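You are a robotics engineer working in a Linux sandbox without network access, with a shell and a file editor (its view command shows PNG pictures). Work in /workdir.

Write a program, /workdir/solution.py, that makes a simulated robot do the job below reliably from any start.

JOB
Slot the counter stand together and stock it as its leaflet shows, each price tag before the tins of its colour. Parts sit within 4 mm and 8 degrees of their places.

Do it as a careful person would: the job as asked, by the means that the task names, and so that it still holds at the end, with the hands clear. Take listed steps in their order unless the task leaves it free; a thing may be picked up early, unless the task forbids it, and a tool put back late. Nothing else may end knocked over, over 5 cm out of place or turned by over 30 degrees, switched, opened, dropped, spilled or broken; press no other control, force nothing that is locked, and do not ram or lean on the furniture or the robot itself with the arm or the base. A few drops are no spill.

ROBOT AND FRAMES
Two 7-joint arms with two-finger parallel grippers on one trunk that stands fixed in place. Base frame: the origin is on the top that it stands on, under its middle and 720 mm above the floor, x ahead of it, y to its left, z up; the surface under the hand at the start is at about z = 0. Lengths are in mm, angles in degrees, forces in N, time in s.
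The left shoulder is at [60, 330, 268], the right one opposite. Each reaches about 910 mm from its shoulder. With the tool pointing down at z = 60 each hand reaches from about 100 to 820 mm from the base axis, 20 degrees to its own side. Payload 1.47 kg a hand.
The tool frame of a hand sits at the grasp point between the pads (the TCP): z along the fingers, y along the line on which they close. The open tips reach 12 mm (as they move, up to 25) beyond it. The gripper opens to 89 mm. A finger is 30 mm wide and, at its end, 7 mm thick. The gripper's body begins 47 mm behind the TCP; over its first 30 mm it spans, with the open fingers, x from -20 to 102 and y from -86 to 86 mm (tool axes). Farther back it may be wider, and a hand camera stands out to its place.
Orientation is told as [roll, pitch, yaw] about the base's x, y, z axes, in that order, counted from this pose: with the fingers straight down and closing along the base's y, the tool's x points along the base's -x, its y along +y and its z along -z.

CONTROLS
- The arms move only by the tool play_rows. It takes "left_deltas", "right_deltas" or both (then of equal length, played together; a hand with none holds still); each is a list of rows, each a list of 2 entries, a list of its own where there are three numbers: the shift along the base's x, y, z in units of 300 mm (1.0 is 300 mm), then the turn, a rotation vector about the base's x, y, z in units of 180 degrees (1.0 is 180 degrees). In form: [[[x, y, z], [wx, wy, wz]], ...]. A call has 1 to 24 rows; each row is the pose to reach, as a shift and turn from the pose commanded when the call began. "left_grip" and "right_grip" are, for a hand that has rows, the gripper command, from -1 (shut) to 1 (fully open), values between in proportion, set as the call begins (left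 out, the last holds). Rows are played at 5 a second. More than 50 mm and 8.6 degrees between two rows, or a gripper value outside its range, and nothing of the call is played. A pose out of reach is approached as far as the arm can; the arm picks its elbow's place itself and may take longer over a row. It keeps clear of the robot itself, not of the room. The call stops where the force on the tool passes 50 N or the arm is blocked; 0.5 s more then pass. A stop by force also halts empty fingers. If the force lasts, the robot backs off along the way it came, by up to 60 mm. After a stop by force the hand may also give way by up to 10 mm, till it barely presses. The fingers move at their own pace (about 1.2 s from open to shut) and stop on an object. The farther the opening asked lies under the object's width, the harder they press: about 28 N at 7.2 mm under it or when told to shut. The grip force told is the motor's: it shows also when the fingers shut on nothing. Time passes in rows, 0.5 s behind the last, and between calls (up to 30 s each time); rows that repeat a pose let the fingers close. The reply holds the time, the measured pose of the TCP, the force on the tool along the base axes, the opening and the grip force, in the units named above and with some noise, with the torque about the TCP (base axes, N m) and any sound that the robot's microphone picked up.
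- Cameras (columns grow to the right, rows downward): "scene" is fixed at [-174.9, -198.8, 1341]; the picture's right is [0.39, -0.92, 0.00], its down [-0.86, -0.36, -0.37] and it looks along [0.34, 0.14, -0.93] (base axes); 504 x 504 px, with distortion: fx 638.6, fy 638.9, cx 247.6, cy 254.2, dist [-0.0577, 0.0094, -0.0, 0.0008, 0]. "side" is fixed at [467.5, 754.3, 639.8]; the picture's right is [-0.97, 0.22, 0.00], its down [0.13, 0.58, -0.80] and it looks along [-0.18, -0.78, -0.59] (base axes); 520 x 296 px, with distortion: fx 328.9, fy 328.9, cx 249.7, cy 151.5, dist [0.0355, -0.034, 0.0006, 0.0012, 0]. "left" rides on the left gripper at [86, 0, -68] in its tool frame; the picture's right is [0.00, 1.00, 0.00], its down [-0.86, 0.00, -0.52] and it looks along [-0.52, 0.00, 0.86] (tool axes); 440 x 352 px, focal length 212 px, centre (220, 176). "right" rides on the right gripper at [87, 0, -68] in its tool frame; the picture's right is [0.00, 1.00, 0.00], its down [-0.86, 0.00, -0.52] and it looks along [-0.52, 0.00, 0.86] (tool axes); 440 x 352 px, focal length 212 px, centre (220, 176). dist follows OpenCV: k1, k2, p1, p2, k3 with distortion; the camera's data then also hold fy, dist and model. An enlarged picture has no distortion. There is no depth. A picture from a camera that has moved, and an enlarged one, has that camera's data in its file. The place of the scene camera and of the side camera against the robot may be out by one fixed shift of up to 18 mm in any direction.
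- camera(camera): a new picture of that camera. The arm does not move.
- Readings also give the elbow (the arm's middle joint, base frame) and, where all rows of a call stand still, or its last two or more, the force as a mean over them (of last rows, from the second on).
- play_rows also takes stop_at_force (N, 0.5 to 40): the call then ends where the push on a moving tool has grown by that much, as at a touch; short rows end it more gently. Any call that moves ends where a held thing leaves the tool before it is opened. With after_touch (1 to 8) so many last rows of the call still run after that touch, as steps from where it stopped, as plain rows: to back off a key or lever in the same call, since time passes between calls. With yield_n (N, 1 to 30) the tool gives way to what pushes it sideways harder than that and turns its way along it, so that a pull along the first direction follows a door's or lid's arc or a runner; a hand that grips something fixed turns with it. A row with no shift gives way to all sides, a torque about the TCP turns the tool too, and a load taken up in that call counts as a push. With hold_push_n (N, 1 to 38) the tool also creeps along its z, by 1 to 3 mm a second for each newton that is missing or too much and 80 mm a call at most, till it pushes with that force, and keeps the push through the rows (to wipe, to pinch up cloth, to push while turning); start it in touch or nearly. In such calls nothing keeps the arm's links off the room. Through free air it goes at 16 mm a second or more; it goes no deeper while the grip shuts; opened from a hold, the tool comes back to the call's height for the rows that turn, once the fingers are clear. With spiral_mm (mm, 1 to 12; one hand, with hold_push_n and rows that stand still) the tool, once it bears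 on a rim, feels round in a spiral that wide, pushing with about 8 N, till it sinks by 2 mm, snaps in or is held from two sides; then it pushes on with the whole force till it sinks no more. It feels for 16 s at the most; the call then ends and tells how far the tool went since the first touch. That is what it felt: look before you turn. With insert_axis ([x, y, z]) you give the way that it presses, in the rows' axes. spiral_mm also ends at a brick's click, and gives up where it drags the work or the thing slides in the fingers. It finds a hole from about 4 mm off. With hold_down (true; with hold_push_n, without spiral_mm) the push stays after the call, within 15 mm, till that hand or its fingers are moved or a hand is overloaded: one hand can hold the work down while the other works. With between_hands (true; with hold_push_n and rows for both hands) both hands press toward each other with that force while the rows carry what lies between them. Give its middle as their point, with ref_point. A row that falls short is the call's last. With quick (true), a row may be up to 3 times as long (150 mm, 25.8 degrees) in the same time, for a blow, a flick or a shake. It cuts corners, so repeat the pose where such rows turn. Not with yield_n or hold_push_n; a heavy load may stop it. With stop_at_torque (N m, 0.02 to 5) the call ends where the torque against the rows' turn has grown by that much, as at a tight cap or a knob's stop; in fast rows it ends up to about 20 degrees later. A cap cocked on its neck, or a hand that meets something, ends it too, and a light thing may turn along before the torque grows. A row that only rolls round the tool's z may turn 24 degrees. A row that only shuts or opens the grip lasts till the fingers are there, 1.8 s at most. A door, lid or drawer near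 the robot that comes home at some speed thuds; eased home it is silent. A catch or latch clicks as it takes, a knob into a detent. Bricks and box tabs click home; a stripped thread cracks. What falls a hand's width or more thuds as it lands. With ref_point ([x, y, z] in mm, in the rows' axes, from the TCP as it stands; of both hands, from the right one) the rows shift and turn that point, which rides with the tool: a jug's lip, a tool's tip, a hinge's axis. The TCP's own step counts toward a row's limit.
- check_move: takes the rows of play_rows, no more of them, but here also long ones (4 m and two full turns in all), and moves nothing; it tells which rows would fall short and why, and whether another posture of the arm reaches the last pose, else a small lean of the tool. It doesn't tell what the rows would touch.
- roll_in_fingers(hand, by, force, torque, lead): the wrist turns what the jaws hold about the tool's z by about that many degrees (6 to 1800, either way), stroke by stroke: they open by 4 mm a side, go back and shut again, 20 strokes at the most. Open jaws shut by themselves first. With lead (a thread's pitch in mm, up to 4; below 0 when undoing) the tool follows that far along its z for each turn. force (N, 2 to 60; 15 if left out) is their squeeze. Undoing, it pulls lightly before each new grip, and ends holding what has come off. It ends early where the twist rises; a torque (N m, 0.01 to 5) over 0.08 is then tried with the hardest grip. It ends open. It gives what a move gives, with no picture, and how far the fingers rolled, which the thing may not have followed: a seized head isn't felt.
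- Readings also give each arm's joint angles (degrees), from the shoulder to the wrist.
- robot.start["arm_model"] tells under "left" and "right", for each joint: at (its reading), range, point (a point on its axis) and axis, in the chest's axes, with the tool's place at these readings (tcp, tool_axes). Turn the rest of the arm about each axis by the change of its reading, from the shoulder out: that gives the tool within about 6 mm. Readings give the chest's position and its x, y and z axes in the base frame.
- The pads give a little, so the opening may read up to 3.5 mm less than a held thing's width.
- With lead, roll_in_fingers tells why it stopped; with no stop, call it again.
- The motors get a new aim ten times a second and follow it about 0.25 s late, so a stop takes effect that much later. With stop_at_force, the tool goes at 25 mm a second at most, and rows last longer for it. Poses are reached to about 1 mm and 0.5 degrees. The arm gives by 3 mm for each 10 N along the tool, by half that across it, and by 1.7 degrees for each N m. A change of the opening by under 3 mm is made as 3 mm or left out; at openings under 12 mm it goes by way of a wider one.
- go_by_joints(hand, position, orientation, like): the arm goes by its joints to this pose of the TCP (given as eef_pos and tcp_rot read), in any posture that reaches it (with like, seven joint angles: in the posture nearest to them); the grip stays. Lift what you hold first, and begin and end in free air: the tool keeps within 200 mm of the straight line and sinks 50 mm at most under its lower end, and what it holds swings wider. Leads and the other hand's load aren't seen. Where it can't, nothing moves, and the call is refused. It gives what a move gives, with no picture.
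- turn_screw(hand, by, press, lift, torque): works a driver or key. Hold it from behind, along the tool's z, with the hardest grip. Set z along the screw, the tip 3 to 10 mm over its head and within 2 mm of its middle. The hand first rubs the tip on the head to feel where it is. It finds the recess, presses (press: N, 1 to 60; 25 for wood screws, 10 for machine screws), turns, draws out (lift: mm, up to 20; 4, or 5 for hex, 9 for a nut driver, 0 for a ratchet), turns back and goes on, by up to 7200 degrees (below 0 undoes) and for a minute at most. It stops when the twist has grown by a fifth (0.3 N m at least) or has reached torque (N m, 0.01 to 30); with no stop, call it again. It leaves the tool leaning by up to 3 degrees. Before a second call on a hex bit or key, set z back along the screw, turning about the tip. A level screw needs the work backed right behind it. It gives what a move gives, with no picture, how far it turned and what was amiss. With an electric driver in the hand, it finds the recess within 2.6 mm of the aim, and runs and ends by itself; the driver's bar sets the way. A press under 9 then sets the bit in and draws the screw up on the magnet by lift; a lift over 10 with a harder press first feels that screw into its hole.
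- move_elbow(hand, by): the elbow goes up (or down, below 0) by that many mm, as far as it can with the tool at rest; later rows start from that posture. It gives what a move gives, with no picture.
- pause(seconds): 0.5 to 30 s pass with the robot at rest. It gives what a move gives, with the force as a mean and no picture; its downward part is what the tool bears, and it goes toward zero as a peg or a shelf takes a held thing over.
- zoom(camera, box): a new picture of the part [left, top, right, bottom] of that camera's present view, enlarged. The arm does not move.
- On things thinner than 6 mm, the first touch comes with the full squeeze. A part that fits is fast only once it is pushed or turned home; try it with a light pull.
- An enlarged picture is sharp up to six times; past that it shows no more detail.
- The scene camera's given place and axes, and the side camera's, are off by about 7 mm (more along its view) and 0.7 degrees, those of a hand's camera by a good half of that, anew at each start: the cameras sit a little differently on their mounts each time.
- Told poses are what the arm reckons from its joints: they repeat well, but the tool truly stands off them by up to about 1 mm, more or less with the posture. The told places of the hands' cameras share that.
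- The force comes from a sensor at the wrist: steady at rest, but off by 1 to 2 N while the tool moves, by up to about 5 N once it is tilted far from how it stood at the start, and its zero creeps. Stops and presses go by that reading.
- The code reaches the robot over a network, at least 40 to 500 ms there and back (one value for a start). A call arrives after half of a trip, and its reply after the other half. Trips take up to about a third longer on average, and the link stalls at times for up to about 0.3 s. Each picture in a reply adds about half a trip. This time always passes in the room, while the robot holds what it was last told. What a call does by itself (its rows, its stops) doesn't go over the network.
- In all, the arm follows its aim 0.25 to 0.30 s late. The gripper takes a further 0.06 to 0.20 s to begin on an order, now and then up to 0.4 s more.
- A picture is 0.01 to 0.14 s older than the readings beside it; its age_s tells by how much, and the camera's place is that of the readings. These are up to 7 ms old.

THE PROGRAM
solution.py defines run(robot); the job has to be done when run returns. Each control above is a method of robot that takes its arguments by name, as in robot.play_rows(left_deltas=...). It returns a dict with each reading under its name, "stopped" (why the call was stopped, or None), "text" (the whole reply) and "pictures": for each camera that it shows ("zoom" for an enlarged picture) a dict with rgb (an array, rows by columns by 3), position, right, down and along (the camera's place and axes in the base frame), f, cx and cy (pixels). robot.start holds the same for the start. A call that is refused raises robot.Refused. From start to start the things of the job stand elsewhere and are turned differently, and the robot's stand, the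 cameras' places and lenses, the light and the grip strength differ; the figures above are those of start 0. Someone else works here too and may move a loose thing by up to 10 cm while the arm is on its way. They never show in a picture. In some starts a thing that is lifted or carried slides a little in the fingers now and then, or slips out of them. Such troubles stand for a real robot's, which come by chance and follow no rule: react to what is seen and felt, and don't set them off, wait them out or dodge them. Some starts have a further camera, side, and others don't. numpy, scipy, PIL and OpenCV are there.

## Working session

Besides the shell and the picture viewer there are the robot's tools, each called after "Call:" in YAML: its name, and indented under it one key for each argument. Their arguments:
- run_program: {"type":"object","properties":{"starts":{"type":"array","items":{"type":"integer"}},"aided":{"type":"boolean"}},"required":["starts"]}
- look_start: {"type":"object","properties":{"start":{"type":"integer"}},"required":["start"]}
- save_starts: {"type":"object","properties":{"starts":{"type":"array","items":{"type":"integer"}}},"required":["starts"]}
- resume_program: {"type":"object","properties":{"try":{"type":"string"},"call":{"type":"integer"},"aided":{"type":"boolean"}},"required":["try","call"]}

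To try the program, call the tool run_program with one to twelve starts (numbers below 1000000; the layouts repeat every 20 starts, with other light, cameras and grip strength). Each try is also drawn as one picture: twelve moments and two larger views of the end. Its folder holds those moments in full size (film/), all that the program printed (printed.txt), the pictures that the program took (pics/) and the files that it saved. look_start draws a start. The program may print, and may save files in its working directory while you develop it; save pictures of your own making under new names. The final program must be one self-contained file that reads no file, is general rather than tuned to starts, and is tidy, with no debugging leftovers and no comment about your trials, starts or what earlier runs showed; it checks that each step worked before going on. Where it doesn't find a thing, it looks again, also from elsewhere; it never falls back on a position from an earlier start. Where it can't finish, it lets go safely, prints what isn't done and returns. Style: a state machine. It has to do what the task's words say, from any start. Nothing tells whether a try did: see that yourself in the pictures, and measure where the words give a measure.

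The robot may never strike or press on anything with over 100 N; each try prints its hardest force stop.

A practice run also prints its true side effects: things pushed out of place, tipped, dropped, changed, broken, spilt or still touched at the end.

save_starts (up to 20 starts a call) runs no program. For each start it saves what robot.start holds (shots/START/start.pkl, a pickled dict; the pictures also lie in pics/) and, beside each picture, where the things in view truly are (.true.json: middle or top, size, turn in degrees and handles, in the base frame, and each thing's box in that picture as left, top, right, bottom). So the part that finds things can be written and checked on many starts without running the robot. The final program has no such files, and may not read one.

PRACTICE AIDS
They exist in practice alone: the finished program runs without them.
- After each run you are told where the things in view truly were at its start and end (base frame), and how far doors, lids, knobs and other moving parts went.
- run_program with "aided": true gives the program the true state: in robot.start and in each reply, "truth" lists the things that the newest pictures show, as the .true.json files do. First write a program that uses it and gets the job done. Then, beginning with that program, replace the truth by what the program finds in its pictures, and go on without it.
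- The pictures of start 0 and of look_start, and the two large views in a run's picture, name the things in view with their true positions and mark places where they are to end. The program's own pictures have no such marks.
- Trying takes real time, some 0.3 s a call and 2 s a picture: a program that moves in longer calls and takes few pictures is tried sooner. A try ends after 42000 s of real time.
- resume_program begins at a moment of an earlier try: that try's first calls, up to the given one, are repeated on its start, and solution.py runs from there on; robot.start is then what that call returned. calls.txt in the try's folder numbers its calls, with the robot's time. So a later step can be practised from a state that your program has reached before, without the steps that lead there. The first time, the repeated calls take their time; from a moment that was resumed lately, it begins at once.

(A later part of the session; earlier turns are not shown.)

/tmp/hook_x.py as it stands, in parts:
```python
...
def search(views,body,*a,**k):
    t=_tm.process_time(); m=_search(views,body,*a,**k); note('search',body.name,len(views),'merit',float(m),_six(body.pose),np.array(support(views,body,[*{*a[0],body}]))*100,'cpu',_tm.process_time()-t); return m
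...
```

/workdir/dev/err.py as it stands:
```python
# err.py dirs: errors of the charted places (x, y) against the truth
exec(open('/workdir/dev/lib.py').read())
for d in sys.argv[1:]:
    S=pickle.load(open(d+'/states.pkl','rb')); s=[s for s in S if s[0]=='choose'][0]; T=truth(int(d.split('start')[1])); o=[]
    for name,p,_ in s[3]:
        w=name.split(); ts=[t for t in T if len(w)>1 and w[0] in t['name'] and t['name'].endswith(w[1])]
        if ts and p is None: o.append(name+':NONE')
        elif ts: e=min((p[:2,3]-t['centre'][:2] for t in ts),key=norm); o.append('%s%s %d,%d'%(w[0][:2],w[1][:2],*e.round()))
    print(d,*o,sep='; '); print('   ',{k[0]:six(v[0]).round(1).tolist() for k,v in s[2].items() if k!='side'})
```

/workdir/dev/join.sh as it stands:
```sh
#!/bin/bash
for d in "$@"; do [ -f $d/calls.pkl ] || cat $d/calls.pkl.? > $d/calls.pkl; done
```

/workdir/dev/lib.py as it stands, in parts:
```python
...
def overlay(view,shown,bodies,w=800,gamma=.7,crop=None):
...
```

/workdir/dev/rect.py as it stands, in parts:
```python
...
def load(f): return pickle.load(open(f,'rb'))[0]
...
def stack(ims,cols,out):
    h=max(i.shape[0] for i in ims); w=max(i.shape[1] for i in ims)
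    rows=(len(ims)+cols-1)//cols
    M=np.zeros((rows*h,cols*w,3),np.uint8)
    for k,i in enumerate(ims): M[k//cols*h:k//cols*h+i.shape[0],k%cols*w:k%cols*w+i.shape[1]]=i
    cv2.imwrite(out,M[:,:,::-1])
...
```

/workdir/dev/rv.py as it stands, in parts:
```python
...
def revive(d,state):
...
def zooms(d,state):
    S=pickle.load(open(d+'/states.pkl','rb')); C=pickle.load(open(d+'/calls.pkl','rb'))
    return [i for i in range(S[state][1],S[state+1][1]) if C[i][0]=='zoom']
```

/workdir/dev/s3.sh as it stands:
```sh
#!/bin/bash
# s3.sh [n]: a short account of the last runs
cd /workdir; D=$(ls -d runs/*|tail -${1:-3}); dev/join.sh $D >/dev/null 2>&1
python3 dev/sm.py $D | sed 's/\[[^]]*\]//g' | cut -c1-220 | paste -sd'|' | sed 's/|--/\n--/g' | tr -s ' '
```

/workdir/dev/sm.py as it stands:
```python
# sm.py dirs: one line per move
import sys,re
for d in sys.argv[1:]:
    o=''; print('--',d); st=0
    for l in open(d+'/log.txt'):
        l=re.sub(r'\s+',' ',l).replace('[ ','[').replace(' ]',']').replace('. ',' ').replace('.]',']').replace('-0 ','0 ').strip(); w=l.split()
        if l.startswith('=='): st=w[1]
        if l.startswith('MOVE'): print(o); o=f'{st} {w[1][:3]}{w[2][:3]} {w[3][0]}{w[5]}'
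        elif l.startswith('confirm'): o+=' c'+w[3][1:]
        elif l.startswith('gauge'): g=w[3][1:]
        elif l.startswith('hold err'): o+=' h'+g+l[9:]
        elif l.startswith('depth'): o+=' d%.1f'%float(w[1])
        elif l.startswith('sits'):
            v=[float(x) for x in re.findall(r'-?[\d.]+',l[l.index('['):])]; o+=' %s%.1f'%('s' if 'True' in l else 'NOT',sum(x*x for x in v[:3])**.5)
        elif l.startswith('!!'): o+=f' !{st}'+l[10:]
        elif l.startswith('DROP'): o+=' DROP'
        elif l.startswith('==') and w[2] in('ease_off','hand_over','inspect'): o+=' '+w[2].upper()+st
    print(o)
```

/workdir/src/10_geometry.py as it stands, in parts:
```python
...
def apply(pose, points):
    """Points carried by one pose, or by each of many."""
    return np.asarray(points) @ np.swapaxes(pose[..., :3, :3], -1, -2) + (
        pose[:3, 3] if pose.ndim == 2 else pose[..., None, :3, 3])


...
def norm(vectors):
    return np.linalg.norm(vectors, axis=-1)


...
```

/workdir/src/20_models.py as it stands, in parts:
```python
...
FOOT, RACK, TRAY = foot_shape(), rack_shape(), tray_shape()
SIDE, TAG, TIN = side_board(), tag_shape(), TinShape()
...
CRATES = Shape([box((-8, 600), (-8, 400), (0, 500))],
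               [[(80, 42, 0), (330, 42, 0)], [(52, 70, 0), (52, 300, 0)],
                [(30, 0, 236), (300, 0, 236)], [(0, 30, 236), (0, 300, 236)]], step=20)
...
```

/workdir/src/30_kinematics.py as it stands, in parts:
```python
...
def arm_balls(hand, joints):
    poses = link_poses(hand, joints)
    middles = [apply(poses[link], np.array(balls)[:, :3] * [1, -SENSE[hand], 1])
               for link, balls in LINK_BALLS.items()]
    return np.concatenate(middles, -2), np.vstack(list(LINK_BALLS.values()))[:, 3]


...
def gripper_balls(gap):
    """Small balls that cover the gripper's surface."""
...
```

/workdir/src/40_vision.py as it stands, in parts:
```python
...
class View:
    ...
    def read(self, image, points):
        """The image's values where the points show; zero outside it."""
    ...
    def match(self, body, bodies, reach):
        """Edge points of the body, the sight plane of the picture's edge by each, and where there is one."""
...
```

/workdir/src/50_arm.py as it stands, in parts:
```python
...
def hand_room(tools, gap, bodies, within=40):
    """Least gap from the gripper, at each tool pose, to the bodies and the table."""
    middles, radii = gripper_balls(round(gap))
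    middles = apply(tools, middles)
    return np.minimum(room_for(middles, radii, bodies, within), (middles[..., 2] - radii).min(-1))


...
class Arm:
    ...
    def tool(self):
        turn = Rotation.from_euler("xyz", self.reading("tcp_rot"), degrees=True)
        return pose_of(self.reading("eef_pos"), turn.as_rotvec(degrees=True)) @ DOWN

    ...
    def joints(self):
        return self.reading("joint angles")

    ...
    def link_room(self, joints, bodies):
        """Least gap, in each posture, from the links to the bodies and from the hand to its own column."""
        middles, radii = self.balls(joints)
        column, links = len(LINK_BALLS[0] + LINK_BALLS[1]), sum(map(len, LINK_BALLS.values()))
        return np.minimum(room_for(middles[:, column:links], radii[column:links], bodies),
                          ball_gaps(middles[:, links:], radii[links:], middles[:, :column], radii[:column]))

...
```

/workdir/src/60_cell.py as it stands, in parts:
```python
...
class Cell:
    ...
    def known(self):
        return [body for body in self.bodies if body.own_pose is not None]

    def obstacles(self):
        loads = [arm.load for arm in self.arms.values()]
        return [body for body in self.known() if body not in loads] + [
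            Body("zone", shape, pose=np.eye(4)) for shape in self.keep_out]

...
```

Call:
run_program:
  starts: [82,86,87]

```text
start 82: the program ran to its end; ended at 1571 s after 925 calls; force stops 0; side effects: none; picture: runs/038_start82/film.png
truly, at the start (base frame, mm): stand foot middle [221.0, 92.0, 27.0], turned -30.0 degrees; sloping side board middle [266.0, 401.0, 65.0], turned -91.0 degrees; sloping side board middle [310.0, 401.0, 65.0], turned -91.0 degrees; low front board middle [178.0, 403.0, 28.0], turned -91.0 degrees; middle board middle [222.0, 402.0, 32.0], turned -91.0 degrees; header board middle [354.0, 400.0, 86.0], turned -91.0 degrees; strawberry price tag middle [170.0, -256.0, 26.0], turned -90.0 degrees; strawberry wafer tin middle [237.0, -180.0, 52.0], turned -90.0 degrees; strawberry wafer tin middle [312.0, -256.0, 52.0], turned -90.0 degrees; pandan price tag middle [170.0, -104.0, 26.0], turned -90.0 degrees; pandan wafer tin middle [237.0, -256.0, 52.0], turned -90.0 degrees; pandan wafer tin middle [312.0, -104.0, 52.0], turned -90.0 degrees; vanilla price tag middle [170.0, -180.0, 26.0], turned -90.0 degrees; vanilla wafer tin middle [237.0, -104.0, 52.0], turned -90.0 degrees; vanilla wafer tin middle [312.0, -180.0, 52.0], turned -90.0 degrees; counter stand leaflet middle [542.0, 247.0, 133.0], turned -82.0 degrees
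truly, at the end (base frame, mm): stand foot middle [221.0, 92.0, 27.0], turned -30.0 degrees; sloping side board middle [131.0, 145.0, 69.0], turned 60.0 degrees; sloping side board middle [311.0, 39.0, 69.0], turned 60.0 degrees; low front board middle [187.0, 35.0, 48.0], turned 150.0 degrees; middle board middle [221.0, 92.0, 74.0], turned 149.0 degrees; header board middle [255.0, 149.0, 138.0], turned -30.0 degrees; strawberry price tag middle [134.0, 66.0, 60.0], turned -31.0 degrees; strawberry wafer tin middle [151.0, 95.0, 60.0], turned 23.0 degrees; strawberry wafer tin middle [185.0, 151.0, 93.0], turned -35.0 degrees; pandan price tag middle [188.0, 35.0, 60.0], turned -30.0 degrees; pandan wafer tin middle [205.0, 63.0, 60.0], turned -12.0 degrees; pandan wafer tin middle [238.0, 120.0, 93.0], turned -30.0 degrees; vanilla price tag middle [241.0, 3.0, 60.0], turned -31.0 degrees; vanilla wafer tin middle [291.0, 89.0, 93.0], turned -30.0 degrees; vanilla wafer tin middle [258.0, 33.0, 60.0], turned -31.0 degrees; left full carton flap middle [184.0, -605.0, 402.0], turned to 243.0 degrees (shut 0.0, open 190.0)
truly, parts that move: left full carton flap turns from 0 (shut) to 190 (open) degrees: 243 at the start, 243 to 243 on the way, 243 at the end
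Setback: the right hand met something.
Setback: the right hand met something.
Setback: the right hand met something.
Setback: the right hand met something.
Setback: the right hand met something.
Setback: the right hand met something.
Setback: the pandan tin slipped out of the fingers.
Setback: the right hand met something.
The stand is built and stocked.

start 86: the program ran to its end; ended at 1796 s after 922 calls; force stops 0; side effects: none; picture: runs/038_start86/film.png
truly, at the start (base frame, mm): stand foot middle [267.0, -4.0, 27.0], turned -15.0 degrees; sloping side board middle [315.0, 290.0, 65.0], turned -90.0 degrees; sloping side board middle [359.0, 290.0, 65.0], turned -90.0 degrees; low front board middle [227.0, 290.0, 28.0], turned -90.0 degrees; middle board middle [271.0, 290.0, 32.0], turned -90.0 degrees; header board middle [403.0, 290.0, 86.0], turned -90.0 degrees; strawberry price tag middle [214.0, -339.0, 26.0], turned -90.0 degrees; strawberry wafer tin middle [281.0, -264.0, 52.0], turned -90.0 degrees; strawberry wafer tin middle [356.0, -340.0, 52.0], turned -90.0 degrees; pandan price tag middle [214.0, -187.0, 26.0], turned -90.0 degrees; pandan wafer tin middle [281.0, -340.0, 52.0], turned -90.0 degrees; pandan wafer tin middle [356.0, -188.0, 52.0], turned -90.0 degrees; vanilla price tag middle [214.0, -263.0, 26.0], turned -90.0 degrees; vanilla wafer tin middle [281.0, -188.0, 52.0], turned -90.0 degrees; vanilla wafer tin middle [356.0, -264.0, 52.0], turned -90.0 degrees; strawberry wafer multipack middle [501.0, -406.0, 257.0], turned 87.0 degrees
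truly, at the end (base frame, mm): stand foot middle [268.0, -5.0, 27.0], turned -15.0 degrees; sloping side board middle [167.0, 21.0, 69.0], turned 75.0 degrees; sloping side board middle [370.0, -32.0, 69.0], turned 75.0 degrees; low front board middle [251.0, -69.0, 49.0], turned -15.0 degrees; middle board middle [269.0, -5.0, 74.0], turned -15.0 degrees; header board middle [286.0, 58.0, 138.0], turned -15.0 degrees; strawberry price tag middle [192.0, -54.0, 60.0], turned -14.0 degrees; strawberry wafer tin middle [216.0, 44.0, 93.0], turned -15.0 degrees; strawberry wafer tin middle [357.0, -340.0, 52.0], turned -90.0 degrees; pandan price tag middle [254.0, -70.0, 61.0], turned -15.0 degrees; pandan wafer tin middle [282.0, -332.0, 52.0], turned -90.0 degrees; pandan wafer tin middle [357.0, -188.0, 52.0], turned -90.0 degrees; vanilla price tag middle [311.0, -85.0, 61.0], turned -15.0 degrees; vanilla wafer tin middle [282.0, -188.0, 52.0], turned -90.0 degrees; vanilla wafer tin middle [357.0, -264.0, 52.0], turned -90.0 degrees; left full carton flap middle [234.0, -705.0, 402.0], turned to 243.0 degrees (shut 0.0, open 190.0)
truly, parts that move: left full carton flap turns from 0 (shut) to 190 (open) degrees: 243 at the start, 243 to 243 on the way, 243 at the end; cardboard liner flap turns from 0 (shut) to 93 (open) degrees: 93 at the start, 93 to 93 on the way, 93 at the end
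Setback: the left hand met something.
Setback: the pandan tin slipped out of the fingers.
Setback: there is no way to take the front board.
Setback: there is no way to take the front board.
Setback: there is no way to take the front board.
Setback: there is no way to take the front board.
Setback: there is no way to take the front board.
Setback: there is no way to take the front board.
Setback: there is no way to take the front board.
Setback: there is no way to take the front board.
Setback: there is no way to take the front board.
Setback: there is no way to take the front board.
Not done: front board, strawberry tag, pandan tag, vanilla tag, strawberry tin, pandan tin, vanilla tin, strawberry tin, pandan tin, vanilla tin

start 87: the program ran to its end; ended at 2453 s after 1184 calls; force stops 0; side effects: none; picture: runs/038_start87/film.png
truly, at the start (base frame, mm): stand foot middle [350.0, -34.0, 27.0], turned -91.0 degrees; sloping side board middle [315.0, 240.0, 65.0], turned -90.0 degrees; sloping side board middle [359.0, 240.0, 65.0], turned -90.0 degrees; low front board middle [227.0, 240.0, 28.0], turned -90.0 degrees; middle board middle [271.0, 240.0, 32.0], turned -90.0 degrees; header board middle [403.0, 240.0, 86.0], turned -90.0 degrees; strawberry price tag middle [202.0, -382.0, 26.0], turned -94.0 degrees; strawberry wafer tin middle [274.0, -311.0, 52.0], turned -94.0 degrees; strawberry wafer tin middle [343.0, -392.0, 52.0], turned -94.0 degrees; pandan price tag middle [212.0, -230.0, 26.0], turned -94.0 degrees; pandan wafer tin middle [269.0, -386.0, 52.0], turned -94.0 degrees; pandan wafer tin middle [354.0, -240.0, 52.0], turned -94.0 degrees; vanilla price tag middle [227.0, -358.0, 18.0], turned 88.0 degrees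; vanilla wafer tin middle [279.0, -235.0, 52.0], turned -94.0 degrees; vanilla wafer tin middle [349.0, -316.0, 52.0], turned -94.0 degrees; strawberry wafer multipack middle [501.0, -456.0, 257.0], turned 87.0 degrees
truly, at the end (base frame, mm): stand foot middle [350.0, -34.0, 27.0], turned -91.0 degrees; sloping side board middle [352.0, 70.0, 69.0], turned -1.0 degrees; sloping side board middle [349.0, -139.0, 69.0], turned -1.0 degrees; low front board middle [284.0, -33.0, 48.0], turned -91.0 degrees; middle board middle [350.0, -35.0, 74.0], turned -91.0 degrees; header board middle [417.0, -36.0, 138.0], turned -91.0 degrees; strawberry price tag middle [285.0, 30.0, 60.0], turned 90.0 degrees; strawberry wafer tin middle [318.0, 28.0, 60.0], turned -97.0 degrees; strawberry wafer tin middle [384.0, 28.0, 93.0], turned -115.0 degrees; pandan price tag middle [284.0, -32.0, 60.0], turned -90.0 degrees; pandan wafer tin middle [383.0, -35.0, 93.0], turned -95.0 degrees; pandan wafer tin middle [317.0, -34.0, 60.0], turned -95.0 degrees; vanilla price tag middle [283.0, -96.0, 60.0], turned -91.0 degrees; vanilla wafer tin middle [382.0, -96.0, 93.0], turned 19.0 degrees; vanilla wafer tin middle [317.0, -97.0, 60.0], turned 117.0 degrees; left full carton flap middle [234.0, -755.0, 402.0], turned to 243.0 degrees (shut 0.0, open 190.0)
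truly, parts that move: cardboard liner flap turns from 0 (shut) to 93 (open) degrees: 93 at the start, 93 to 93 on the way, 93 at the end; left full carton flap turns from 0 (shut) to 190 (open) degrees: 243 at the start, 243 to 243 on the way, 243 at the end
Setback: there is no way to take the vanilla tin.
Setback: the left hand met something.
Setback: the left hand met something.
Setback: the left hand met something.
Setback: the left hand met something.
Setback: the vanilla tin slipped out of the fingers.
Setback: the left arm did not keep to its way.
Setback: the vanilla tin slipped out of the fingers.
solution.py:2617: UserWarning: Gimbal lock detected. Setting third angle to zero since it is not possible to uniquely determine all angles.
  return _choose(s)
The stand is built and stocked.
```

```bash
cd /workdir; dev/s3.sh
```

```text
-- runs/038_start82| c.63 c.58 c.62 c.57 c.61 c.45|3 sidboa l47 c.63 h.71 d0.1 s0.5|12 heaboa l91 c.60 d-0.3 c.45|19 sidboa l58 c.69 h.75 d0.3 s1.6|28 heaboa l32 c.46 h.63 d0.2 s0.9|37 midboa l76 c.62 h.65 d0.2 s0.4|46 froboa l94 c.60 h.49 d1.0 s0.6|55 strtin r48 c.77 !59 the right hand met something !62 the right hand met something !65 the right hand met something !68 the right hand met something !71 the right hand met something d12.4 c.41 INSPECT77 s0.5 s0.8 s0.4 |78 strtag r58 c.78 h.65 d0.8 s0.6|87 pantag r73 c.81 h.59 d0.6 s0.5|96 vantag l29 c.79 h.68 d0.3 s0.6|105 strtin l65 c.70 h.49 d-0.2 s0.5|114 pantin r81 c.68 !116 the right hand met something !118 the pandan tin slipped out of the fingers INSPECT120 s0.5 s0.5 s0.4 s0.4 s0.6 s0.7 s0.8 s0.6 s0.5|121 pantin r82 c.67 h.37 d1.2 s0.8|130 vantin l83 c.75 h.58 d0.5 s0.3|139 strtin r60 c.43 !141 the right hand met something INSPECT143 s0.2 s0.5 s0.4 s0.3 s0.6 s0.6 s1.0 s0.6 s0.4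 s0.9 s0.3|144 strtin r64 c.61 h.63 d-0.5 s0.5|153 pantin l75 c.76 h.63 d-0.4 s1.1|162 vantin l90 c.74 h.58 d0.6 s0.4 INSPECT172 s0.4 s0.5 s0.5 s0.3 s0.7 s0.4 s0.5 s0.5 s0.5 s0.9 s0.4 s0.5 s1.2 s0.6
-- runs/038_start86| c.57 c.62 c.52 c.61 c.54 c.44|3 sidboa l35 c.70 h.77 d0.0 s0.3|12 heaboa l91 c.56 d-0.9 c.56|19 sidboa l58 c.71 h.77 d0.6 s1.3|28 heaboa l32 c.56 h.61 EASE_OFF34 h.56 d1.9 s1.7|40 midboa r36 c.61 h.64 d-0.7 s1.9|49 froboa r61 c.63 h.56 d0.1 s0.5|58 strtag r62 c.86 h.65 d-0.5 s0.3|67 pantag r78 c.85 h.62 d-3.2 s3.1|76 strtin l42 c.77 d1.9 c.72|83 vantag l34 c.76 h.72 d-0.6 s0.4|92 strtin l57 c.75 h.56 d-0.9 s1.9|101 pantin l86 c.75 !103 the left hand met something !104 the pandan tin slipped out of the fingers INSPECT106 s1.2 NOT3.8 NOT3.5 NOT4.7 NOT5.5 NOT5.4 NOT6.2 NOT5.9 s2.6|107 sidboa r49|109 sidboa r49 c.72 h.57 d0.2 s0.4|117 heaboa l24 c.59 h.58 d1.8 NOT5.3|125 heaboa l23|127 heaboa l23 c.59 h.58 d-2.6 s2.5|135 midboa l44 c.56 h.61 d6.2 EASE_OFF141 h.66 d-1.1 s1.2 !147 there is no way to take the front board INSPECT149 s0.6 s2.9 NOT5.2 NOT4.3 NOT7.7|150 heaboa r24 c.49 h.51 d-0.8 s2.0 s1.1 !159 there is no way to take the front board INSPECT161 s1.4 s1.1 s1.0 s0.5 !162 there is no way to take the front board INSPECT164 s1.2 s1.2 s1.0 s0.5 !165 there is no way to tak
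-- runs/038_start87| c.62 c.59 c.65 c.65 c.59 c.51|3 sidboa l35 c.63 h.72 d-0.5 s0.7|12 heaboa l91 c.59 d-0.7 c.59|19 sidboa l58 c.68 h.76 d0.5 s0.3|28 heaboa l32 c.44 h.62 d0.2 s1.1|37 midboa r35 c.65 h.66 EASE_OFF43 h.69 d-1.1 s0.6|49 froboa r45 c.66 h.58 EASE_OFF55 h.60 d-0.6 s2.0|61 strtag r68 c.82 h.73 d0.4 s1.5|70 pantag r54 c.83 h.66 d1.0 s1.3 c.76|79 pantin r50 c.66 d0.4 c.66 c.66|86 vantag r92 c.75 h.76 d1.3 s1.2|95 strtin r58 c.68 h.49 d0.6 s1.4|104 pantin r72 c.66 h.59 d0.3 s1.4|113 vantin l79 c.73 h.52 d1.3 NOT10.8 !122 there is no way to take the vanilla tin INSPECT124 s1.1 s1.1 NOT3.6 s0.6 s1.2 s1.6 s1.7 s1.2 s0.7 s0.9 s0.8|126 vantin l107 c.40 !130 the left hand met something !133 the left hand met something !136 the left hand met something d-0.5 c.65 INSPECT142 s1.4 s1.2 s1.0 s0.6 s0.9 s1.1 s1.4 s1.5 s0.5 s0.5|143 vantin l78|145 vantin l78 c.60 !147 the left hand met something !149 the vanilla tin slipped out of the fingers INSPECT151 s1.2 s1.3 s1.0 s0.6 s0.9 s1.1 s1.3 s1.5 s0.6 s0.5|152 vantin l79 c.63 h.64 d1.0 s0.8|161 strtin l57 c.79 h.64 d0.2 s0.5|170 pantin r82 c.67 h.61 d-0.1 s0.3|179 vantin l81 c.75 !182 the left arm did not keep to its way !183 the vanilla tin slipped out of the fingers INSPECT185 s1.1 s1.1 s1.2 s0.7 s1.1 s1.2 s1.2 s1.5 s0.6 s0.7 s0.6 s0.4 s0.5 c.55|186 vantin l128 c.61 d-1.1 c.57 c.58|193 vantin l108 c.68 h.82 d0.6 s1.3 INSPECT203 s1.2 s1.2 s1.0 s0.7 s1.0 s0.8 s1.0 s1.5 s0.8 s0.6 s0.7 s0.6 s0.3 s1.6
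```

```bash
cd /workdir && cat > dev/raw.sh <<'E'
#!/bin/bash
# raw.sh dir from to: all notes but zooms and joint moves
awk "/^== $2 /,/^== $3 /" $1/log.txt | grep -v 'zoom\|^search' | grep -v '^# [0-9]* go_b.*\] *\(OFF [0-9]*\)\? *$' | sed 's/\[ */[/g; s/ *\]/]/g; s/\. / /g; s/\.\]/]/g; s/stopped in row.*the for.*/STOP/; s/ t [0-9.]*//; s/\(gap [0-9.]*\) \[[^]]*\]/\1/; s/ play//' | tr -s ' ' | cut -c1-${4:-150}
E
chmod +x dev/raw.sh; dev/raw.sh runs/038_start82 55 60; dev/raw.sh runs/038_start82 114 119; dev/raw.sh runs/038_start82 139 142; dev/raw.sh runs/038_start86 101 105; python3 dev/err.py runs/038_start8[26] | cut -c1-400
```

```text
== 55 choose 
MOVE strawberry tin right cost 48 [236 -180.2 50.2 -0.2 0.1 -90] -> [265 -465 47.5 0 0 -90] grip [0 0 40.4 0 0 90]
== 56 reach strawberry tin
# 283 r [193.4 -137.8 324.8] [-5.8 -26.5 101.9] F [-0.4 0.1 0.7] gap 52.80 
 confirm strawberry tin 0.77 [0.5 2.1 0.3 -0.1 -0.2 0] [100 98 81]
== 57 grasp strawberry tin
# 289 r [238.4 -181.6 135.8] [0.2 0.1 0.1] F [-0.4 -0.1 0.4] gap 52.80 
# 290 r [238.4 -181.2 90.7] [0.1 0.1 0.2] F [-0.5 -0.2 0.5] gap 52.80 
# 291 r [238.5 -181 91.1] [0.1 0.1 0.2] F [-0.4 -0.3 0.8] gap 44.80 
# 292 r [238.4 -181.2 121] [0.2 0 0.2] F [-0.5 -0.2 -0.4] gap 44.80 
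# 293 r [238.1 -181.6 145.6] [0.1 0.1 0.2] F [-0.7 -0.3 -0.6] gap 44.80 
== 58 carry strawberry tin
== 59 set_down strawberry tin
# 300 r [265.2 -465.2 100.5] [0.1 -0.1 0.2] F [-0.5 -0.4 0.9] gap 44.80 STOP
!! SETBACK the right hand met something
== 60 recover strawberry tin
== 114 choose 
MOVE pandan tin right cost 81 [311.4 -103.9 50.3 -0.1 0 -90] -> pandan tin grip [-0 -1.7 48.5 0 9 -90]
== 115 reach pandan tin
# 516 r [23.7 -108.2 369.8] [-26.2 -19.4 68.2] F [-0.3 -0.2 0.9] gap 49.30 
 confirm pandan tin 0.68 [-0.2 -1 0 0.4 -0.1 0] [94 88 81]
== 116 grasp pandan tin
# 523 r [308.5 -104 144.6] [-0.1 9 -179.9] F [-0.3 -0.1 1.2] gap 49.30 
# 524 r [308.6 -104 98.3] [-0.1 9 -179.9] F [-0.5 -0.1 0.8] gap 49.30 
# 525 r [308.4 -103.9 99.4] [-0.1 9 -179.9] F [-0.5 -0.2 1.3] gap 44.80 
# 526 r [308.8 -103.8 129] [-0.3 9.1 -179.9] F [-0.6 0 1] gap 29.70 stopped in row 7 (right hand): the held thing left the tool;
!! SETBACK the right hand met something
== 117 recover pandan tin
== 118 carry pandan tin
!! SETBACK the pandan tin slipped out of the fingers
== 119 recover pandan tin
== 139 choose 
MOVE strawberry tin right cost 60 [266.1 -464.2 60.3 -0.1 -0 53.9] -> strawberry tin grip [0 0 46.4 0 0 90]
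== 140 reach strawberry tin
 confirm strawberry tin 0.43 [0.7 -0.9 -0.8 -0.3 -0.3 0] [55 69 98]
== 141 grasp strawberry tin
# 729 r [266.5 -463.5 150.8] [-0.5 1 143.7] F [-7.2 1.9 4.3] gap 48.30 
# 730 r [266.5 -463.6 147] [-0.3 1 143.5] F [-4.9 1.5 3.7] gap 48.30 STOP
!! SETBACK the right hand met something
== 142 recover strawberry tin
== 101 choose 
MOVE pandan tin left cost 86 [282.9 -338.9 52.4 0.3 0 -90] -> pandan tin grip [0 0 52.4 0 0 90]
== 102 reach pandan tin
 confirm pandan tin 0.75 [1.8 0.1 0.9 0.2 0 0] [98 99 81]
== 103 grasp pandan tin
# 422 l [282.5 -340.7 151.4] [0 -0.3 0.2] F [0.6 -0.4 -0.1] gap 48.30 
# 423 l [282.7 -340.6 105.4] [0.1 -0.3 0.2] F [0.2 -0.6 -0.3] gap 48.30 
# 424 l [283.1 -340.5 105.9] [0 0.1 0.2] F [0.3 -0.6 -0.4] gap 44.70 
# 425 l [283.3 -340.4 135.6] [-0.1 0.1 0.2] F [0.3 -0.8 -0.7] gap 20.40 stopped in row 7 (left hand): the held thing left the tool; 
!! SETBACK the left hand met something
== 104 recover pandan tin
!! SETBACK the pandan tin slipped out of the fingers
== 105 recover pandan tin
runs/038_start82; stfo 0,-1; hebo 0,0; sibo -1,0; sibo -1,0; mibo -1,0; frbo -1,0; stti -1,0; pati -1,0; vati -1,0; stti 0,0; pati -1,0; vati -1,0; stta -1,-1; pata -1,0; vata -1,0
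    {'s': [-10.4, -4.3, 6.5, 0.1, 0.6, 0.7], 'r': [2.6, 0.2, -4.2, -0.2, -0.1, 0.2], 'l': [0.3, 1.2, 3.1, -0.0, 0.2, -0.0]}
runs/038_start86; stfo 0,1; hebo 0,1; sibo 0,0; sibo 0,0; mibo 0,-1; frbo 0,-1; stti 1,2; pati 2,1; vati 1,2; stti 3,2; pati 1,2; vati 2,2; stta 2,-1; pata 1,0; vata 1,0
    {'s': [8.2, -9.0, -11.8, -0.3, -0.2, 0.4], 'r': [-3.9, 1.9, -3.6, 0.1, 0.2, -0.4], 'l': [-0.8, 1.1, 1.4, -0.0, 0.4, -0.3]}
```

```bash
cd /workdir && cat > dev/tins.py <<'E'
import sys,re,glob,numpy as np
num=lambda s:np.array([float(x) for x in re.findall(r'-?\d+\.?\d*',s)])
R={}
for d in sorted(glob.glob('runs/*/log.txt')):
    if d<'runs/'+sys.argv[1]: continue
    for blk in open(d).read().split('\nMOVE ')[1:]:
        l=blk.split('\n')[0]
        if ' tin ' not in l[:20] or 'grip' not in l: continue
        g=num(l.split('grip')[1]); lean=max(abs(g[3]),abs(g[4])); h=re.search(r'hold err (\[.*\])',blk)
        r='SLIP' if 'left the tool' in blk and 'DROP' not in blk else '%.0f'%np.abs(num(h[1])[:5]).max() if h else '-'
        R.setdefault((round(lean),round(g[2])),[]).append(r+('('+d[5:8]+d[14:16]+')')*(r=='SLIP'))
for k in sorted(R): print(k,*R[k])
E
python3 dev/tins.py 014; dev/raw.sh runs/038_start87 113 123; dev/raw.sh runs/038_start87 126 131;  dev/raw.sh runs/038_start87 145 148; dev/raw.sh runs/038_start87 179 183
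```

```text
(0, 32) - - - -
(0, 39) 4
(0, 40) - - -
(0, 46) -
(0, 52) - 1 - 1 1 1 1 1 1 2 1 1 1 1 1 1 SLIP(03886) 1 11 SLIP(03887) 1
(9, 42) 4 2 -
(9, 48) 2 4 1 1 0 2 4 1 1 0 2 5 1 1 2 1 3 1 2 3 1 1 1 1 2 1 1 2 1 2 1 2 1 0 2 1 2 1 0 0 2 5 1 1 SLIP(03882) 3 1 2 2 3 - 5 1 SLIP(03887)
(15, 36) - - - -
(18, 37) 2
(18, 51) 0 0 2
(36, 54) 1
(45, 53) 1 1
(54, 51) 5 -
(108, 12) -
== 113 choose 
MOVE vanilla tin left cost 79 [279.5 -234.9 52.1 0.1 -0.2 -90] -> vanilla tin grip [0 0 52.4 0 0 90]
== 114 reach vanilla tin
# 526 l [200.2 22 287.5] [-47.6 7.7 67.5] F [-0.7 0.3 -0.4] gap 48.90 
 confirm vanilla tin 0.73 [-0.1 0.1 -1 0.3 0.2 0] [96 86 81]
== 115 grasp vanilla tin
# 536 l [279.7 -235.1 148.3] [0 -0.2 0] F [-0.6 0 -0.3] gap 48.90 
# 537 l [279.5 -234.5 103.7] [0.1 -0.1 0] F [-0.9 -0.1 0.2] gap 48.90 
# 538 l [279.5 -234.7 104] [0.1 -0.2 0] F [-0.9 -0.4 0.5] gap 44.70 
# 539 l [280 -234.7 133.9] [0 -0.2 0] F [-0.8 -0.2 -0.8] gap 44.70 
# 540 l [279.8 -234.3 158.5] [0.1 -0.2 0] F [-0.6 -0.6 -1.1] gap 44.70 
== 116 carry vanilla tin
== 117 aim vanilla tin
# 544 l [383.5 -96.4 226.3] [0.1 -0.1 -0.5] F [-0.6 -0.4 -0.7] gap 44.70 
# 545 l [383.5 -96.4 162.7] [0.1 0 -0.5] F [-1.1 -0.2 -1] gap 44.70 
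 gauge vanilla tin 0.52 2
hold err [-0 11.3 -6.5 4.2 -0 0.8]
== 118 lower vanilla tin
# 560 l [376 -96.6 163.6] [0 4.1 -1.2] F [-0.1 -0.4 -1.1] gap 44.70 
# 561 l [376.1 -96.9 155.9] [-0.1 4.2 -1.1] F [-0.9 -0.7 -0.8] gap 44.70 
== 119 press vanilla tin
# 562 l [377.3 -97.4 152.7] [0 4 -1.1] F [0.3 -0.4 0.4] gap 44.70 STOP
depth 1.27
== 120 release vanilla tin
# 563 l [376 -96.3 152.8] [0 4 -1.1] F [-1.1 -0.3 -0.1] gap 49.70 
# 564 l [376 -96.6 197.5] [0 4 -1.1] F [-0.9 -0.5 -0.6] gap 49.70 
== 121 check vanilla tin
 gauge vanilla tin 0.62 2
sits vanilla tin False [-1.7 10.4 2.2 4.5 -2.4 -0]
# 567 l [374.5 -96.2 257.7] [0 4 -1.1] F [-1.1 -0.7 -0.4] gap 49.70 
== 122 choose 
!! SETBACK there is no way to take the vanilla tin
== 123 recover vanilla tin
== 126 choose 
MOVE vanilla tin left cost 107 [393.3 -95 94.8 4.6 -2.2 -90.6] -> vanilla tin grip [5.6 -17.3 51.2 0 -54 108]
== 127 reach vanilla tin
 confirm vanilla tin 0.40 [-0.7 1.3 -0.5 -0.3 0.2 -0] [43 68 51]
== 128 grasp vanilla tin
# 618 l [372.9 -95.8 189.4] [-6.7 -57.4 23] F [-1 -0.3 0.4] gap 49.70 
# 619 l [372.9 -98.5 144.5] [-6.7 -57.4 23] F [-1 -0.1 0.6] gap 49.70 
# 620 l [372.9 -98.6 144.5] [-6.2 -57.5 22.6] F [-1 -0.7 0.4] gap 44.70 
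# 621 l [373 -97.9 173.8] [-6.1 -57.5 22.5] F [-1.1 -0.7 -0.6] gap 44.70 
# 622 l [373.2 -98 334.2] [-6.1 -57.5 22.5] F [-0.6 -0.5 -0.6] gap 44.70 
== 129 carry vanilla tin
== 130 aim vanilla tin
# 625 l [365.2 -103 224.6] [0.6 -54.1 16.5] F [-1.2 -0.5 -0.8] gap 44.70 
# 626 l [365.7 -102.7 188.5] [0.8 -54.3 16.4] F [0.1 -0.2 1.6] gap 44.70 STOP
!! SETBACK the left hand met something
== 131 recover vanilla tin
== 145 choose 
# 681 l [127.5 -113.2 229] [-0.7 -7.3 106.8] F [-1.4 -0.7 0.2] gap 48.90 
 follow tray 0.62 [-0.5 0.5 0 0 0 0] [76 81 74]
MOVE vanilla tin left cost 78 [141.8 -127.2 47.4 0.4 -0 -90] -> vanilla tin grip [0 0 52.4 0 0 90]
== 146 reach vanilla tin
 confirm vanilla tin 0.60 [-0.1 -0.2 -0.2 0.2 0.1 0] [88 72 98]
== 147 grasp vanilla tin
# 715 l [141.7 -127.2 144.4] [0.1 0 0] F [-0.8 -0.8 0] gap 48.90 
# 716 l [141.6 -127.3 99.2] [0 0 -0.1] F [-1.1 -1.1 0.4] gap 48.90 
# 717 l [141.6 -127.3 99.5] [0 0 -0.1] F [-1.2 -1 1] gap 44.50 
# 718 l [141.1 -127.5 129.9] [-0.1 0 -0.1] F [-0.9 -0.8 0] gap 30.40 stopped in row 7 (left hand): the held thing left the tool; 
!! SETBACK the left hand met something
== 148 recover vanilla tin
== 179 choose 
MOVE vanilla tin left cost 81 [349.2 -316.1 52 0.2 -0 -90] -> vanilla tin grip [-0 -1.7 48.5 -0 -9 90]
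== 180 reach vanilla tin
 confirm vanilla tin 0.75 [-0.1 -0.4 -0.6 0.1 0.2 0] [98 85 83]
== 181 grasp vanilla tin
# 933 l [346.8 -315.7 144] [-0.1 -9 0] F [-0.6 -0.6 0.8] gap 49.10 
# 934 l [346.7 -315.5 99.5] [-0.1 -9 0] F [-0.7 -0.9 0.2] gap 49.10 
# 935 l [346.7 -315.6 99.8] [-0.1 -9 0] F [-0.7 -1 0.6] gap 44.70 
# 936 l [347.1 -315.9 130] [-0.1 -9 0] F [-0.8 -0.6 -0.4] gap 44.70 
# 937 l [347.2 -315.6 154.9] [-0.1 -9 0] F [-0.5 -1.2 -0.4] gap 44.70 
== 182 carry vanilla tin
# 938 go_b l [342.5 -232.4 208.9] [-0.2 -10 -1.1] F [-0.5 -0.8 0.8] gap 8.10 stopped (left hand): the held thing left the tool; the comma heard: thud
!! SETBACK the left arm did not keep to its way
== 183 recover vanilla tin
```

```bash
cd /workdir && cat > /tmp/t5.py <<'E'
exec(open('/workdir/dev/rv.py').read()); _ECHO=False
d='runs/038_start82'; ims=[]
for st in (76,140):
    job,cell,lay,V=revive(d,st+1); ks=zooms(d,st); ims+=[overlay(V[k],[b for b in cell.known() if b.shape in(TIN,CRATES,TRAY)],cell.known(),440) for k in ks]
stack(ims,3,'my/m.png')
E
python3 /tmp/t5.py
```

```text
(no output)
```

View /workdir/my/m.png

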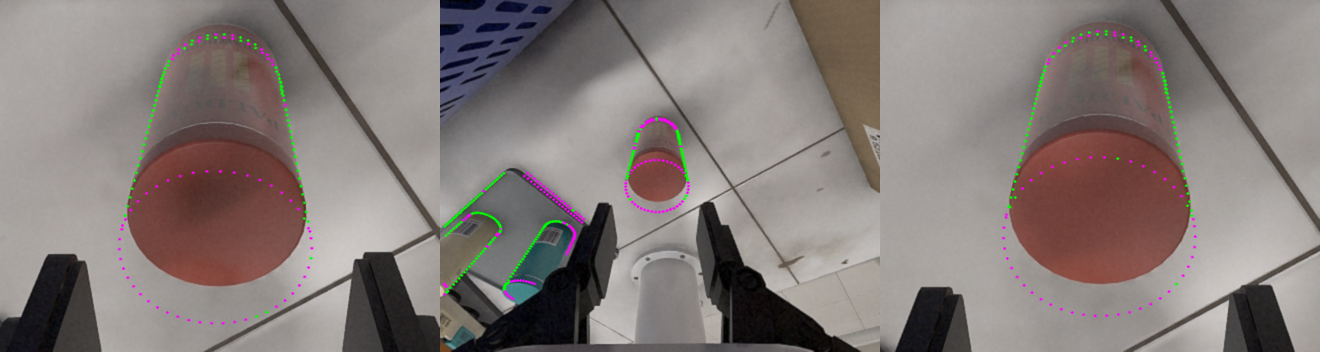

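```bash
cd /workdir && for d in runs/038_start8*; do grep '^hold err\|^MOVE' $d/log.txt | sed 's/^MOVE \(...\)[a-z]* \(..\).*/|\1\2/; s/hold err//' | python3 -c "
import sys,re
print(''.join(l.strip() if l[0]=='|' else ' '+','.join('%.0f'%float(x) for x in re.findall(r'-?\d+\.?\d*',l)[:5]).replace('-0','0') for l in sys.stdin))"; done; awk '/^== 140 /,/^== 143 /' runs/038_start82/log.txt | grep '^# ' | grep -v zoom | tr -s ' ' | cut -c1-140; sed -n 1,141p src/30_kinematics.py | grep -n -A32 'def tip_reach'
```

```text
|sidbo 1,0,-1,0,0|heabo|sidbo 0,0,0,0,0|heabo 1,1,-1,0,0|midbo 2,-1,-1,0,0|frobo 1,0,-2,0,0|strti|strta -3,0,2,0,-2|panta -1,0,2,0,1|vanta 1,1,1,0,0|strti 0,-2,1,0,0|panti|panti 0,2,3,0,0|vanti 0,-1,1,0,0|strti|strti 0,1,0,0,0|panti 1,1,1,0,0|vanti 0,0,2,0,0
|sidbo 0,1,-6,0,4|heabo|sidbo 0,0,-1,0,-4|heabo 0,0,4,1,0 0,0,4,0,0|midbo 0,0,0,0,0|frobo 2,-1,5,0,0|strta -1,0,-1,0,-1|panta 0,2,0,0,0|strti|vanta 2,1,3,0,0|strti 0,-2,2,0,0|panti|sidbo|sidbo -3,-1,2,0,0|heabo -6,0,4,1,0|heabo|heabo -7,1,-6,-1,0|midbo 0,1,5,0,-1 1,2,-1,0,0|heabo 0,0,-3,1,0
|sidbo 0,0,0,0,0|heabo|sidbo 0,0,1,0,0|heabo 2,0,0,0,0|midbo -1,0,0,0,0 0,0,0,0,0|frobo 6,0,0,-1,0 7,0,-1,-1,0|strta 0,0,-1,0,-1|panta -1,0,0,0,0|panti|vanta -1,0,0,0,6|strti 1,-3,-2,-3,-1|panti 0,0,1,-1,0|vanti 0,11,-6,4,0|vanti|vanti|vanti|vanti 0,-1,1,0,0|strti 0,-3,0,-5,0|panti 0,0,1,-1,0|vanti|vanti|vanti 0,1,1,0,0
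# 725 go_b r t 1202.20 [ 247.2 -357.7 376.8] [-15. -37.6 132.3] F [-0.7 0.1 2.4] gap 48.30 [-39 -32 0 125 23 121 19] 
# 726 go_b r t 1204.20 [ 265.6 -464.2 161.4] [ -0.5 0.4 143.6] F [-1. -0.1 1.7] gap 48.30 [-33 -44 -1 165 0 59 3] 
# 729 play r t 1205.70 [ 266.5 -463.5 150.8] [ -0.5 1. 143.7] F [-7.2 1.9 4.3] gap 48.30 [-32 -44 -1 166 0 56 3] 
# 730 play r t 1206.80 [ 266.5 -463.6 147. ] [ -0.3 1. 143.5] F [-4.9 1.5 3.7] gap 48.30 [-32 -43 -1 167 0 55 4] stopped in row 3 (right han
# 731 play r t 1211.90 [ 266.7 -464. 358.7] [ 0. -0.1 144. ] F [-0.8 -0.1 1.9] gap 48.30 [-32 -44 -1 132 -1 93 4] 
# 732 play r t 1213.10 [ 266.7 -464.6 387.8] [ 0. -0.1 144. ] F [-0.7 -0.1 1.9] gap 48.30 [-31 -43 -1 126 -1 97 4] 
100:def tip_reach(gap):
101-    """How far the finger tips stand beyond the TCP at this opening."""
102-    return np.sqrt(54.7**2 - (gap / 2 - 9.5) ** 2) - 29.7
103-
104-
105-HOUSING = Shape([Solid(np.vstack([grid((-20, 31), (-46, 46), [-44]), grid((-23, 34), (-52, 52), [-58]),
106-                                  grid((-38, 38), (-46, 46), [-150])])),
107-                 box((-55, -28), (-18, 18), (-118, -78))], step=6)
108-CAMERA_CASE = Shape([slab([(72, -78), (95, -64), (108, -84), (85, -97)], (-15, 15)),
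109-                     slab([(34, -112), (34, -124), (84, -92), (79, -82)], (-6, 6))], step=6)
110-
111-
112-@lru_cache(maxsize=None)
113-def fingers(gap):
114-    tip, inner = tip_reach(gap), gap / 2
115-    knuckle_y = np.interp(gap, (0, 45, 89), (51, 70, 85))
116-    knuckle_z = np.interp(gap, (0, 22, 67, 89), (-33, -37, -53, -63))
117-    plate = [(-16, tip - 39), (-16, tip - 3), (-13, tip), (13, tip), (16, tip - 3), (16, tip - 39)]
118-    joint = [(inner + 2, tip - 39), (inner + 15, tip - 40), (inner + 16, tip - 50),
119-             (inner / 2 + 22, -48), (inner / 2 + 8, -48)]
120-    knuckle = [(inner + 14, tip - 42), (knuckle_y, knuckle_z), (knuckle_y, knuckle_z - 6),
121-               (48, knuckle_z - 26), (inner + 14, -48)]
122-    solids = []
123-    for side in (-1, 1):
124-        solids += [slab(plate, (side * inner, side * (inner + 6))),
125-                   box((-8.3, 8.3), (side * (inner + 6), side * (inner + 12.5)), (tip - 40, tip - 7.5)),
126-                   Solid([(x, side * y, z) for y, z in joint for x in (-16, 16)]),
127-                   Solid([(x, side * y, z) for y, z in knuckle for x in (-8, 8)])]
128-    return Shape(solids, step=2.5)
129-
130-
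131-@lru_cache(maxsize=None)
132-def gripper_balls(gap):
```

```bash
cd /workdir && sed -n 1,98p src/30_kinematics.py; python3 - <<'E'
import re,glob,numpy as np,pickle
print([j['range'] for j in pickle.load(open('/workdir/shots/0/start.pkl','rb'))['arm_model']['right']['joints']])
R={}
for d in glob.glob('/workdir/runs/*/log.txt'):
    for l in open(d):
        m=re.match(r'# \d+ (?:play|go_b) \w t \S+ (\[.*?\]) (\[.*?\]) F \[(.*?)\] gap \S+ \[(.*?)\]',l)
        if m:
            j=np.array(m[4].split(),float); f=np.linalg.norm(np.array(m[3].split(),float))
            if j[3]>160: R.setdefault(int(j[3]),[]).append(f)
print({k:(len(v),round(np.median(v),1),round(max(v),1)) for k,v in sorted(R.items())})
E
```

```text
# -------------------------------------------------------------- kinematics

HANDS = ("left", "right")
SENSE = {"left": -1, "right": 1}
DOWN = np.diag([-1.0, 1, -1, 1])
UPPER_ARM, FOREARM, WRIST = (52.5, 0, 293), (-77.5, 0, 342.5), (-76, 0, 247)
JOINTS_LOW = np.array([-150, -100, -1, 35, -110, 18, -160])
JOINTS_HIGH = np.array([150, 100, 1, 174, 110, 150, 160])
FULL_GAP, SELF_MARGIN = 89.0, 10.0

# Balls (x, y, z, radius) that enclose the left arm's links; the right arm is its mirror image.
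LINK_BALLS = {
    0: [(0, 0, -262, 66), (0, 0, -205, 52), (0, 0, -155, 52), (0, 0, -105, 58), (0, -45, -65, 58),
        (0, 0, 0, 60)],
    1: [(0, -72, 0, 62), (0, -68, 60, 52), (0, -55, 110, 54), (0, 0, 115, 58), (0, 0, 165, 54)],
    2: [(0, 0, 210, 54), (25, 0, 250, 56), (52, 0, 293, 58)],
    3: [(0, 65, 0, 56), (-35, 65, 35, 54), (-70, 50, 70, 52), (-77, 0, 75, 54), (-77, 0, 120, 48),
        (-77, 0, 165, 48)],
    4: [(0, 0, -135, 48), (0, 0, -105, 48), (0, 55, -75, 36), (0, 70, -40, 38), (0, 58, 0, 46)],
    5: [(0, 10, 0, 46), (0, -20, 0, 46), (-40, 0, -10, 50), (-76, 0, -35, 48), (-76, 0, 5, 46),
        (-76, 0, 42, 46), (-76, 0, 82, 52)],
}


def shoulder(hand):
    return np.array([60, -330 * SENSE[hand], 268.0])


def link_poses(hand, joints):
    """Poses of the seven links for joint angles (..., 7); the last is the tool's."""
    joints = np.asarray(joints, float)
    origins = {0: shoulder(hand), 3: UPPER_ARM, 4: FOREARM, 6: WRIST}
    pose, poses = np.eye(4), []
    for index in range(7):
        axis = Y if index % 2 else SENSE[hand] * Z
        turn = joints[..., index, None] + (180 if index == 6 else 0)
        pose = pose @ pose_of(origins.get(index, (0, 0, 0)), turn * axis)
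        poses.append(pose)
    return poses


def arm_balls(hand, joints):
    poses = link_poses(hand, joints)
    middles = [apply(poses[link], np.array(balls)[:, :3] * [1, -SENSE[hand], 1])
               for link, balls in LINK_BALLS.items()]
    return np.concatenate(middles, -2), np.vstack(list(LINK_BALLS.values()))[:, 3]


def wrist_reach(joints):
    """How far the wrist stands out from the shoulder's upright axis."""
    lean, slope = np.radians(joints[..., 1]), np.radians(joints[..., 1] + joints[..., 3])
    return sum(link[0] * np.cos(turn) + link[2] * np.sin(turn) for link, turn in ((UPPER_ARM, lean), (FOREARM, slope)))


def in_range(joints):
    """Whether each posture is within the joints' ranges, with the wrist clear of the shoulder's axis."""
    return ((joints >= JOINTS_LOW) & (joints <= JOINTS_HIGH)).all(-1) & (wrist_reach(joints) > 60)


def strides(start, end, careful):
    """Postures on the straight way, near enough to each other for the robot to find just these."""
    for longest in ([55, 50, 60, 60, 90, 90, 170], [14, 12, 12, 14, 14, 14, 50]):
        postures = np.linspace(start, end, int(np.abs((end - start) / longest).max()) + 2)[1:]
        if not (careful or ((wrist_reach(postures) < 150) & (np.abs(postures[:, 4]) > 2)).any()):
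            break
    return postures


def posture(hand, tools):
    """Joint angles, with the elbow on top, for tool poses (n, 4, 4); NaN if out of range."""
    along = tools[:, :3, 2]
    hub = tools[:, :3, 3] - WRIST[2] * along - shoulder(hand)
    upper, fore = norm(UPPER_ARM), norm(FOREARM)
    upper_crook, fore_crook = (np.arctan2(link[0], link[2]) for link in (UPPER_ARM, FOREARM))
    forward = unit(hub * [1, 1, 0])
    out = np.zeros_like(hub)
    for _ in range(25):
        out = unit(out + unit(forward - along * np.sum(forward * along, -1, keepdims=True)))
        wrist = hub + WRIST[0] * out
        reach = norm(wrist)
        swing = np.arctan2(wrist[:, 1], wrist[:, 0])
        rise = np.arccos(np.clip((upper**2 + reach**2 - fore**2) / (2 * upper * reach), -1, 1))
        fold = np.arccos(np.clip((reach**2 - upper**2 - fore**2) / (2 * upper * fore), -1, 1))
        lean = np.arccos(wrist[:, 2] / reach) - rise - upper_crook
        bend = fold + upper_crook - fore_crook
        axes = Rotation.from_euler("ZY", np.column_stack([swing, lean + bend])).as_matrix()
        forward = axes[:, :, 2]
    hand_axes = np.swapaxes(axes, 1, 2) @ tools[:, :3, :3]
    twist = np.arctan2(hand_axes[:, 1, 2], hand_axes[:, 0, 2])
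    nod = np.arccos(np.clip(hand_axes[:, 2, 2], -1, 1))
    roll = np.arctan2(-hand_axes[:, 2, 1], hand_axes[:, 2, 0])
    sense = SENSE[hand]
    joints = np.degrees(np.column_stack(
        [sense * swing, lean, 0 * lean, bend, sense * twist, nod, sense * roll]))
    good = in_range(joints) & (norm(link_poses(hand, joints)[-1][:, :3, 3] - tools[:, :3, 3]) < 1)
    joints[~good] = np.nan
    return joints
Traceback (most recent call last):
  File "<stdin>", line 2, in <module>
KeyError: 'joints'
```

```bash
cd /workdir && cat > /tmp/t6.py <<'E'
exec(open('/workdir/dev/rv.py').read()); _ECHO=False
R={}
for d in glob.glob('/workdir/runs/*/log.txt'):
    for l in open(d):
        m=re.match(r'# \d+ (?:play|go_b) (\w) t \S+ \[.*?\] (\[.*?\]) F \[(.*?)\] gap \S+ \[(.*?)\]',l)
        if m:
            j=np.array(m[4].split(),float); f=np.linalg.norm(np.array(m[3].split(),float))
            if j[3]>160: R.setdefault(int(j[3]),[]).append(f)
print({k:(len(v),float(round(max(v),1))) for k,v in sorted(R.items())})
job,cell,lay,V=revive('runs/038_start82',142); arm=cell.arms['right']; J=arm.joints[None]
print('crates',lay.crates.own_pose is not None and lay.crates.place, 'link',arm.link_room(J,[]),arm.link_room(J,cell.obstacles()),'hand',hand_room(arm.tool[None],48,cell.obstacles(),200))
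m,r=arm_balls('right',arm.joints); g,gr=gripper_balls(48); g=apply(arm.tool,g); D=norm(m[:,None]-g)-r[:,None]-gr; print(D.min(1).round())
D=norm(m[:14,None]-m[20:])-r[:14,None]-r[20:]; print(D.min(1).round(),D.argmin(1)+20); print(m[:6].round(), apply(arm.tool,[[95,0,-70]]))
E
python3 /tmp/t6.py; ls runs/038_start82/film | head -20
```

```text
{161: (62, 5.5), 162: (100, 3.8), 163: (83, 2.7), 164: (113, 11.1), 165: (69, 2.8), 166: (100, 8.6), 167: (97, 18.1), 168: (114, 4.4), 169: (106, 4.4), 170: (96, 2.2), 171: (71, 3.5), 172: (75, 3.1), 173: (45, 3.2), 174: (38, 2.1), 175: (2, 1.8)}
crates [ 379.17 -144.17    0.  ] link [40.] [40.] hand [6.38]
[193. 186. 164. 138. 133. 125. 132. 186. 224. 220. 269. 310. 337. 367. 368. 335. 305. 301. 262. 218. 177. 148. 131.  99.  55.  54.  55.  53.  80.  43.   6. -39.]
[272. 243. 209. 175. 149.  90. 102.  95.  82.  69.  82. 100. 102. 116.] [31 31 31 31 26 21 21 20 20 20 20 20 20 20]
[[  60. -330.    6.]
 [  60. -330.   63.]
 [  60. -330.  113.]
 [  60. -330.  163.]
 [  84. -292.  203.]
 [  60. -330.  268.]] [[ 341.65 -519.67  218.65]]
00_0s.png
01_38s.png
02_85s.png
03_183s.png
04_255s.png
05_359s.png
06_548s.png
07_760s.png
08_957s.png
09_1118s.png
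10_1410s.png
11_1571s.png
```

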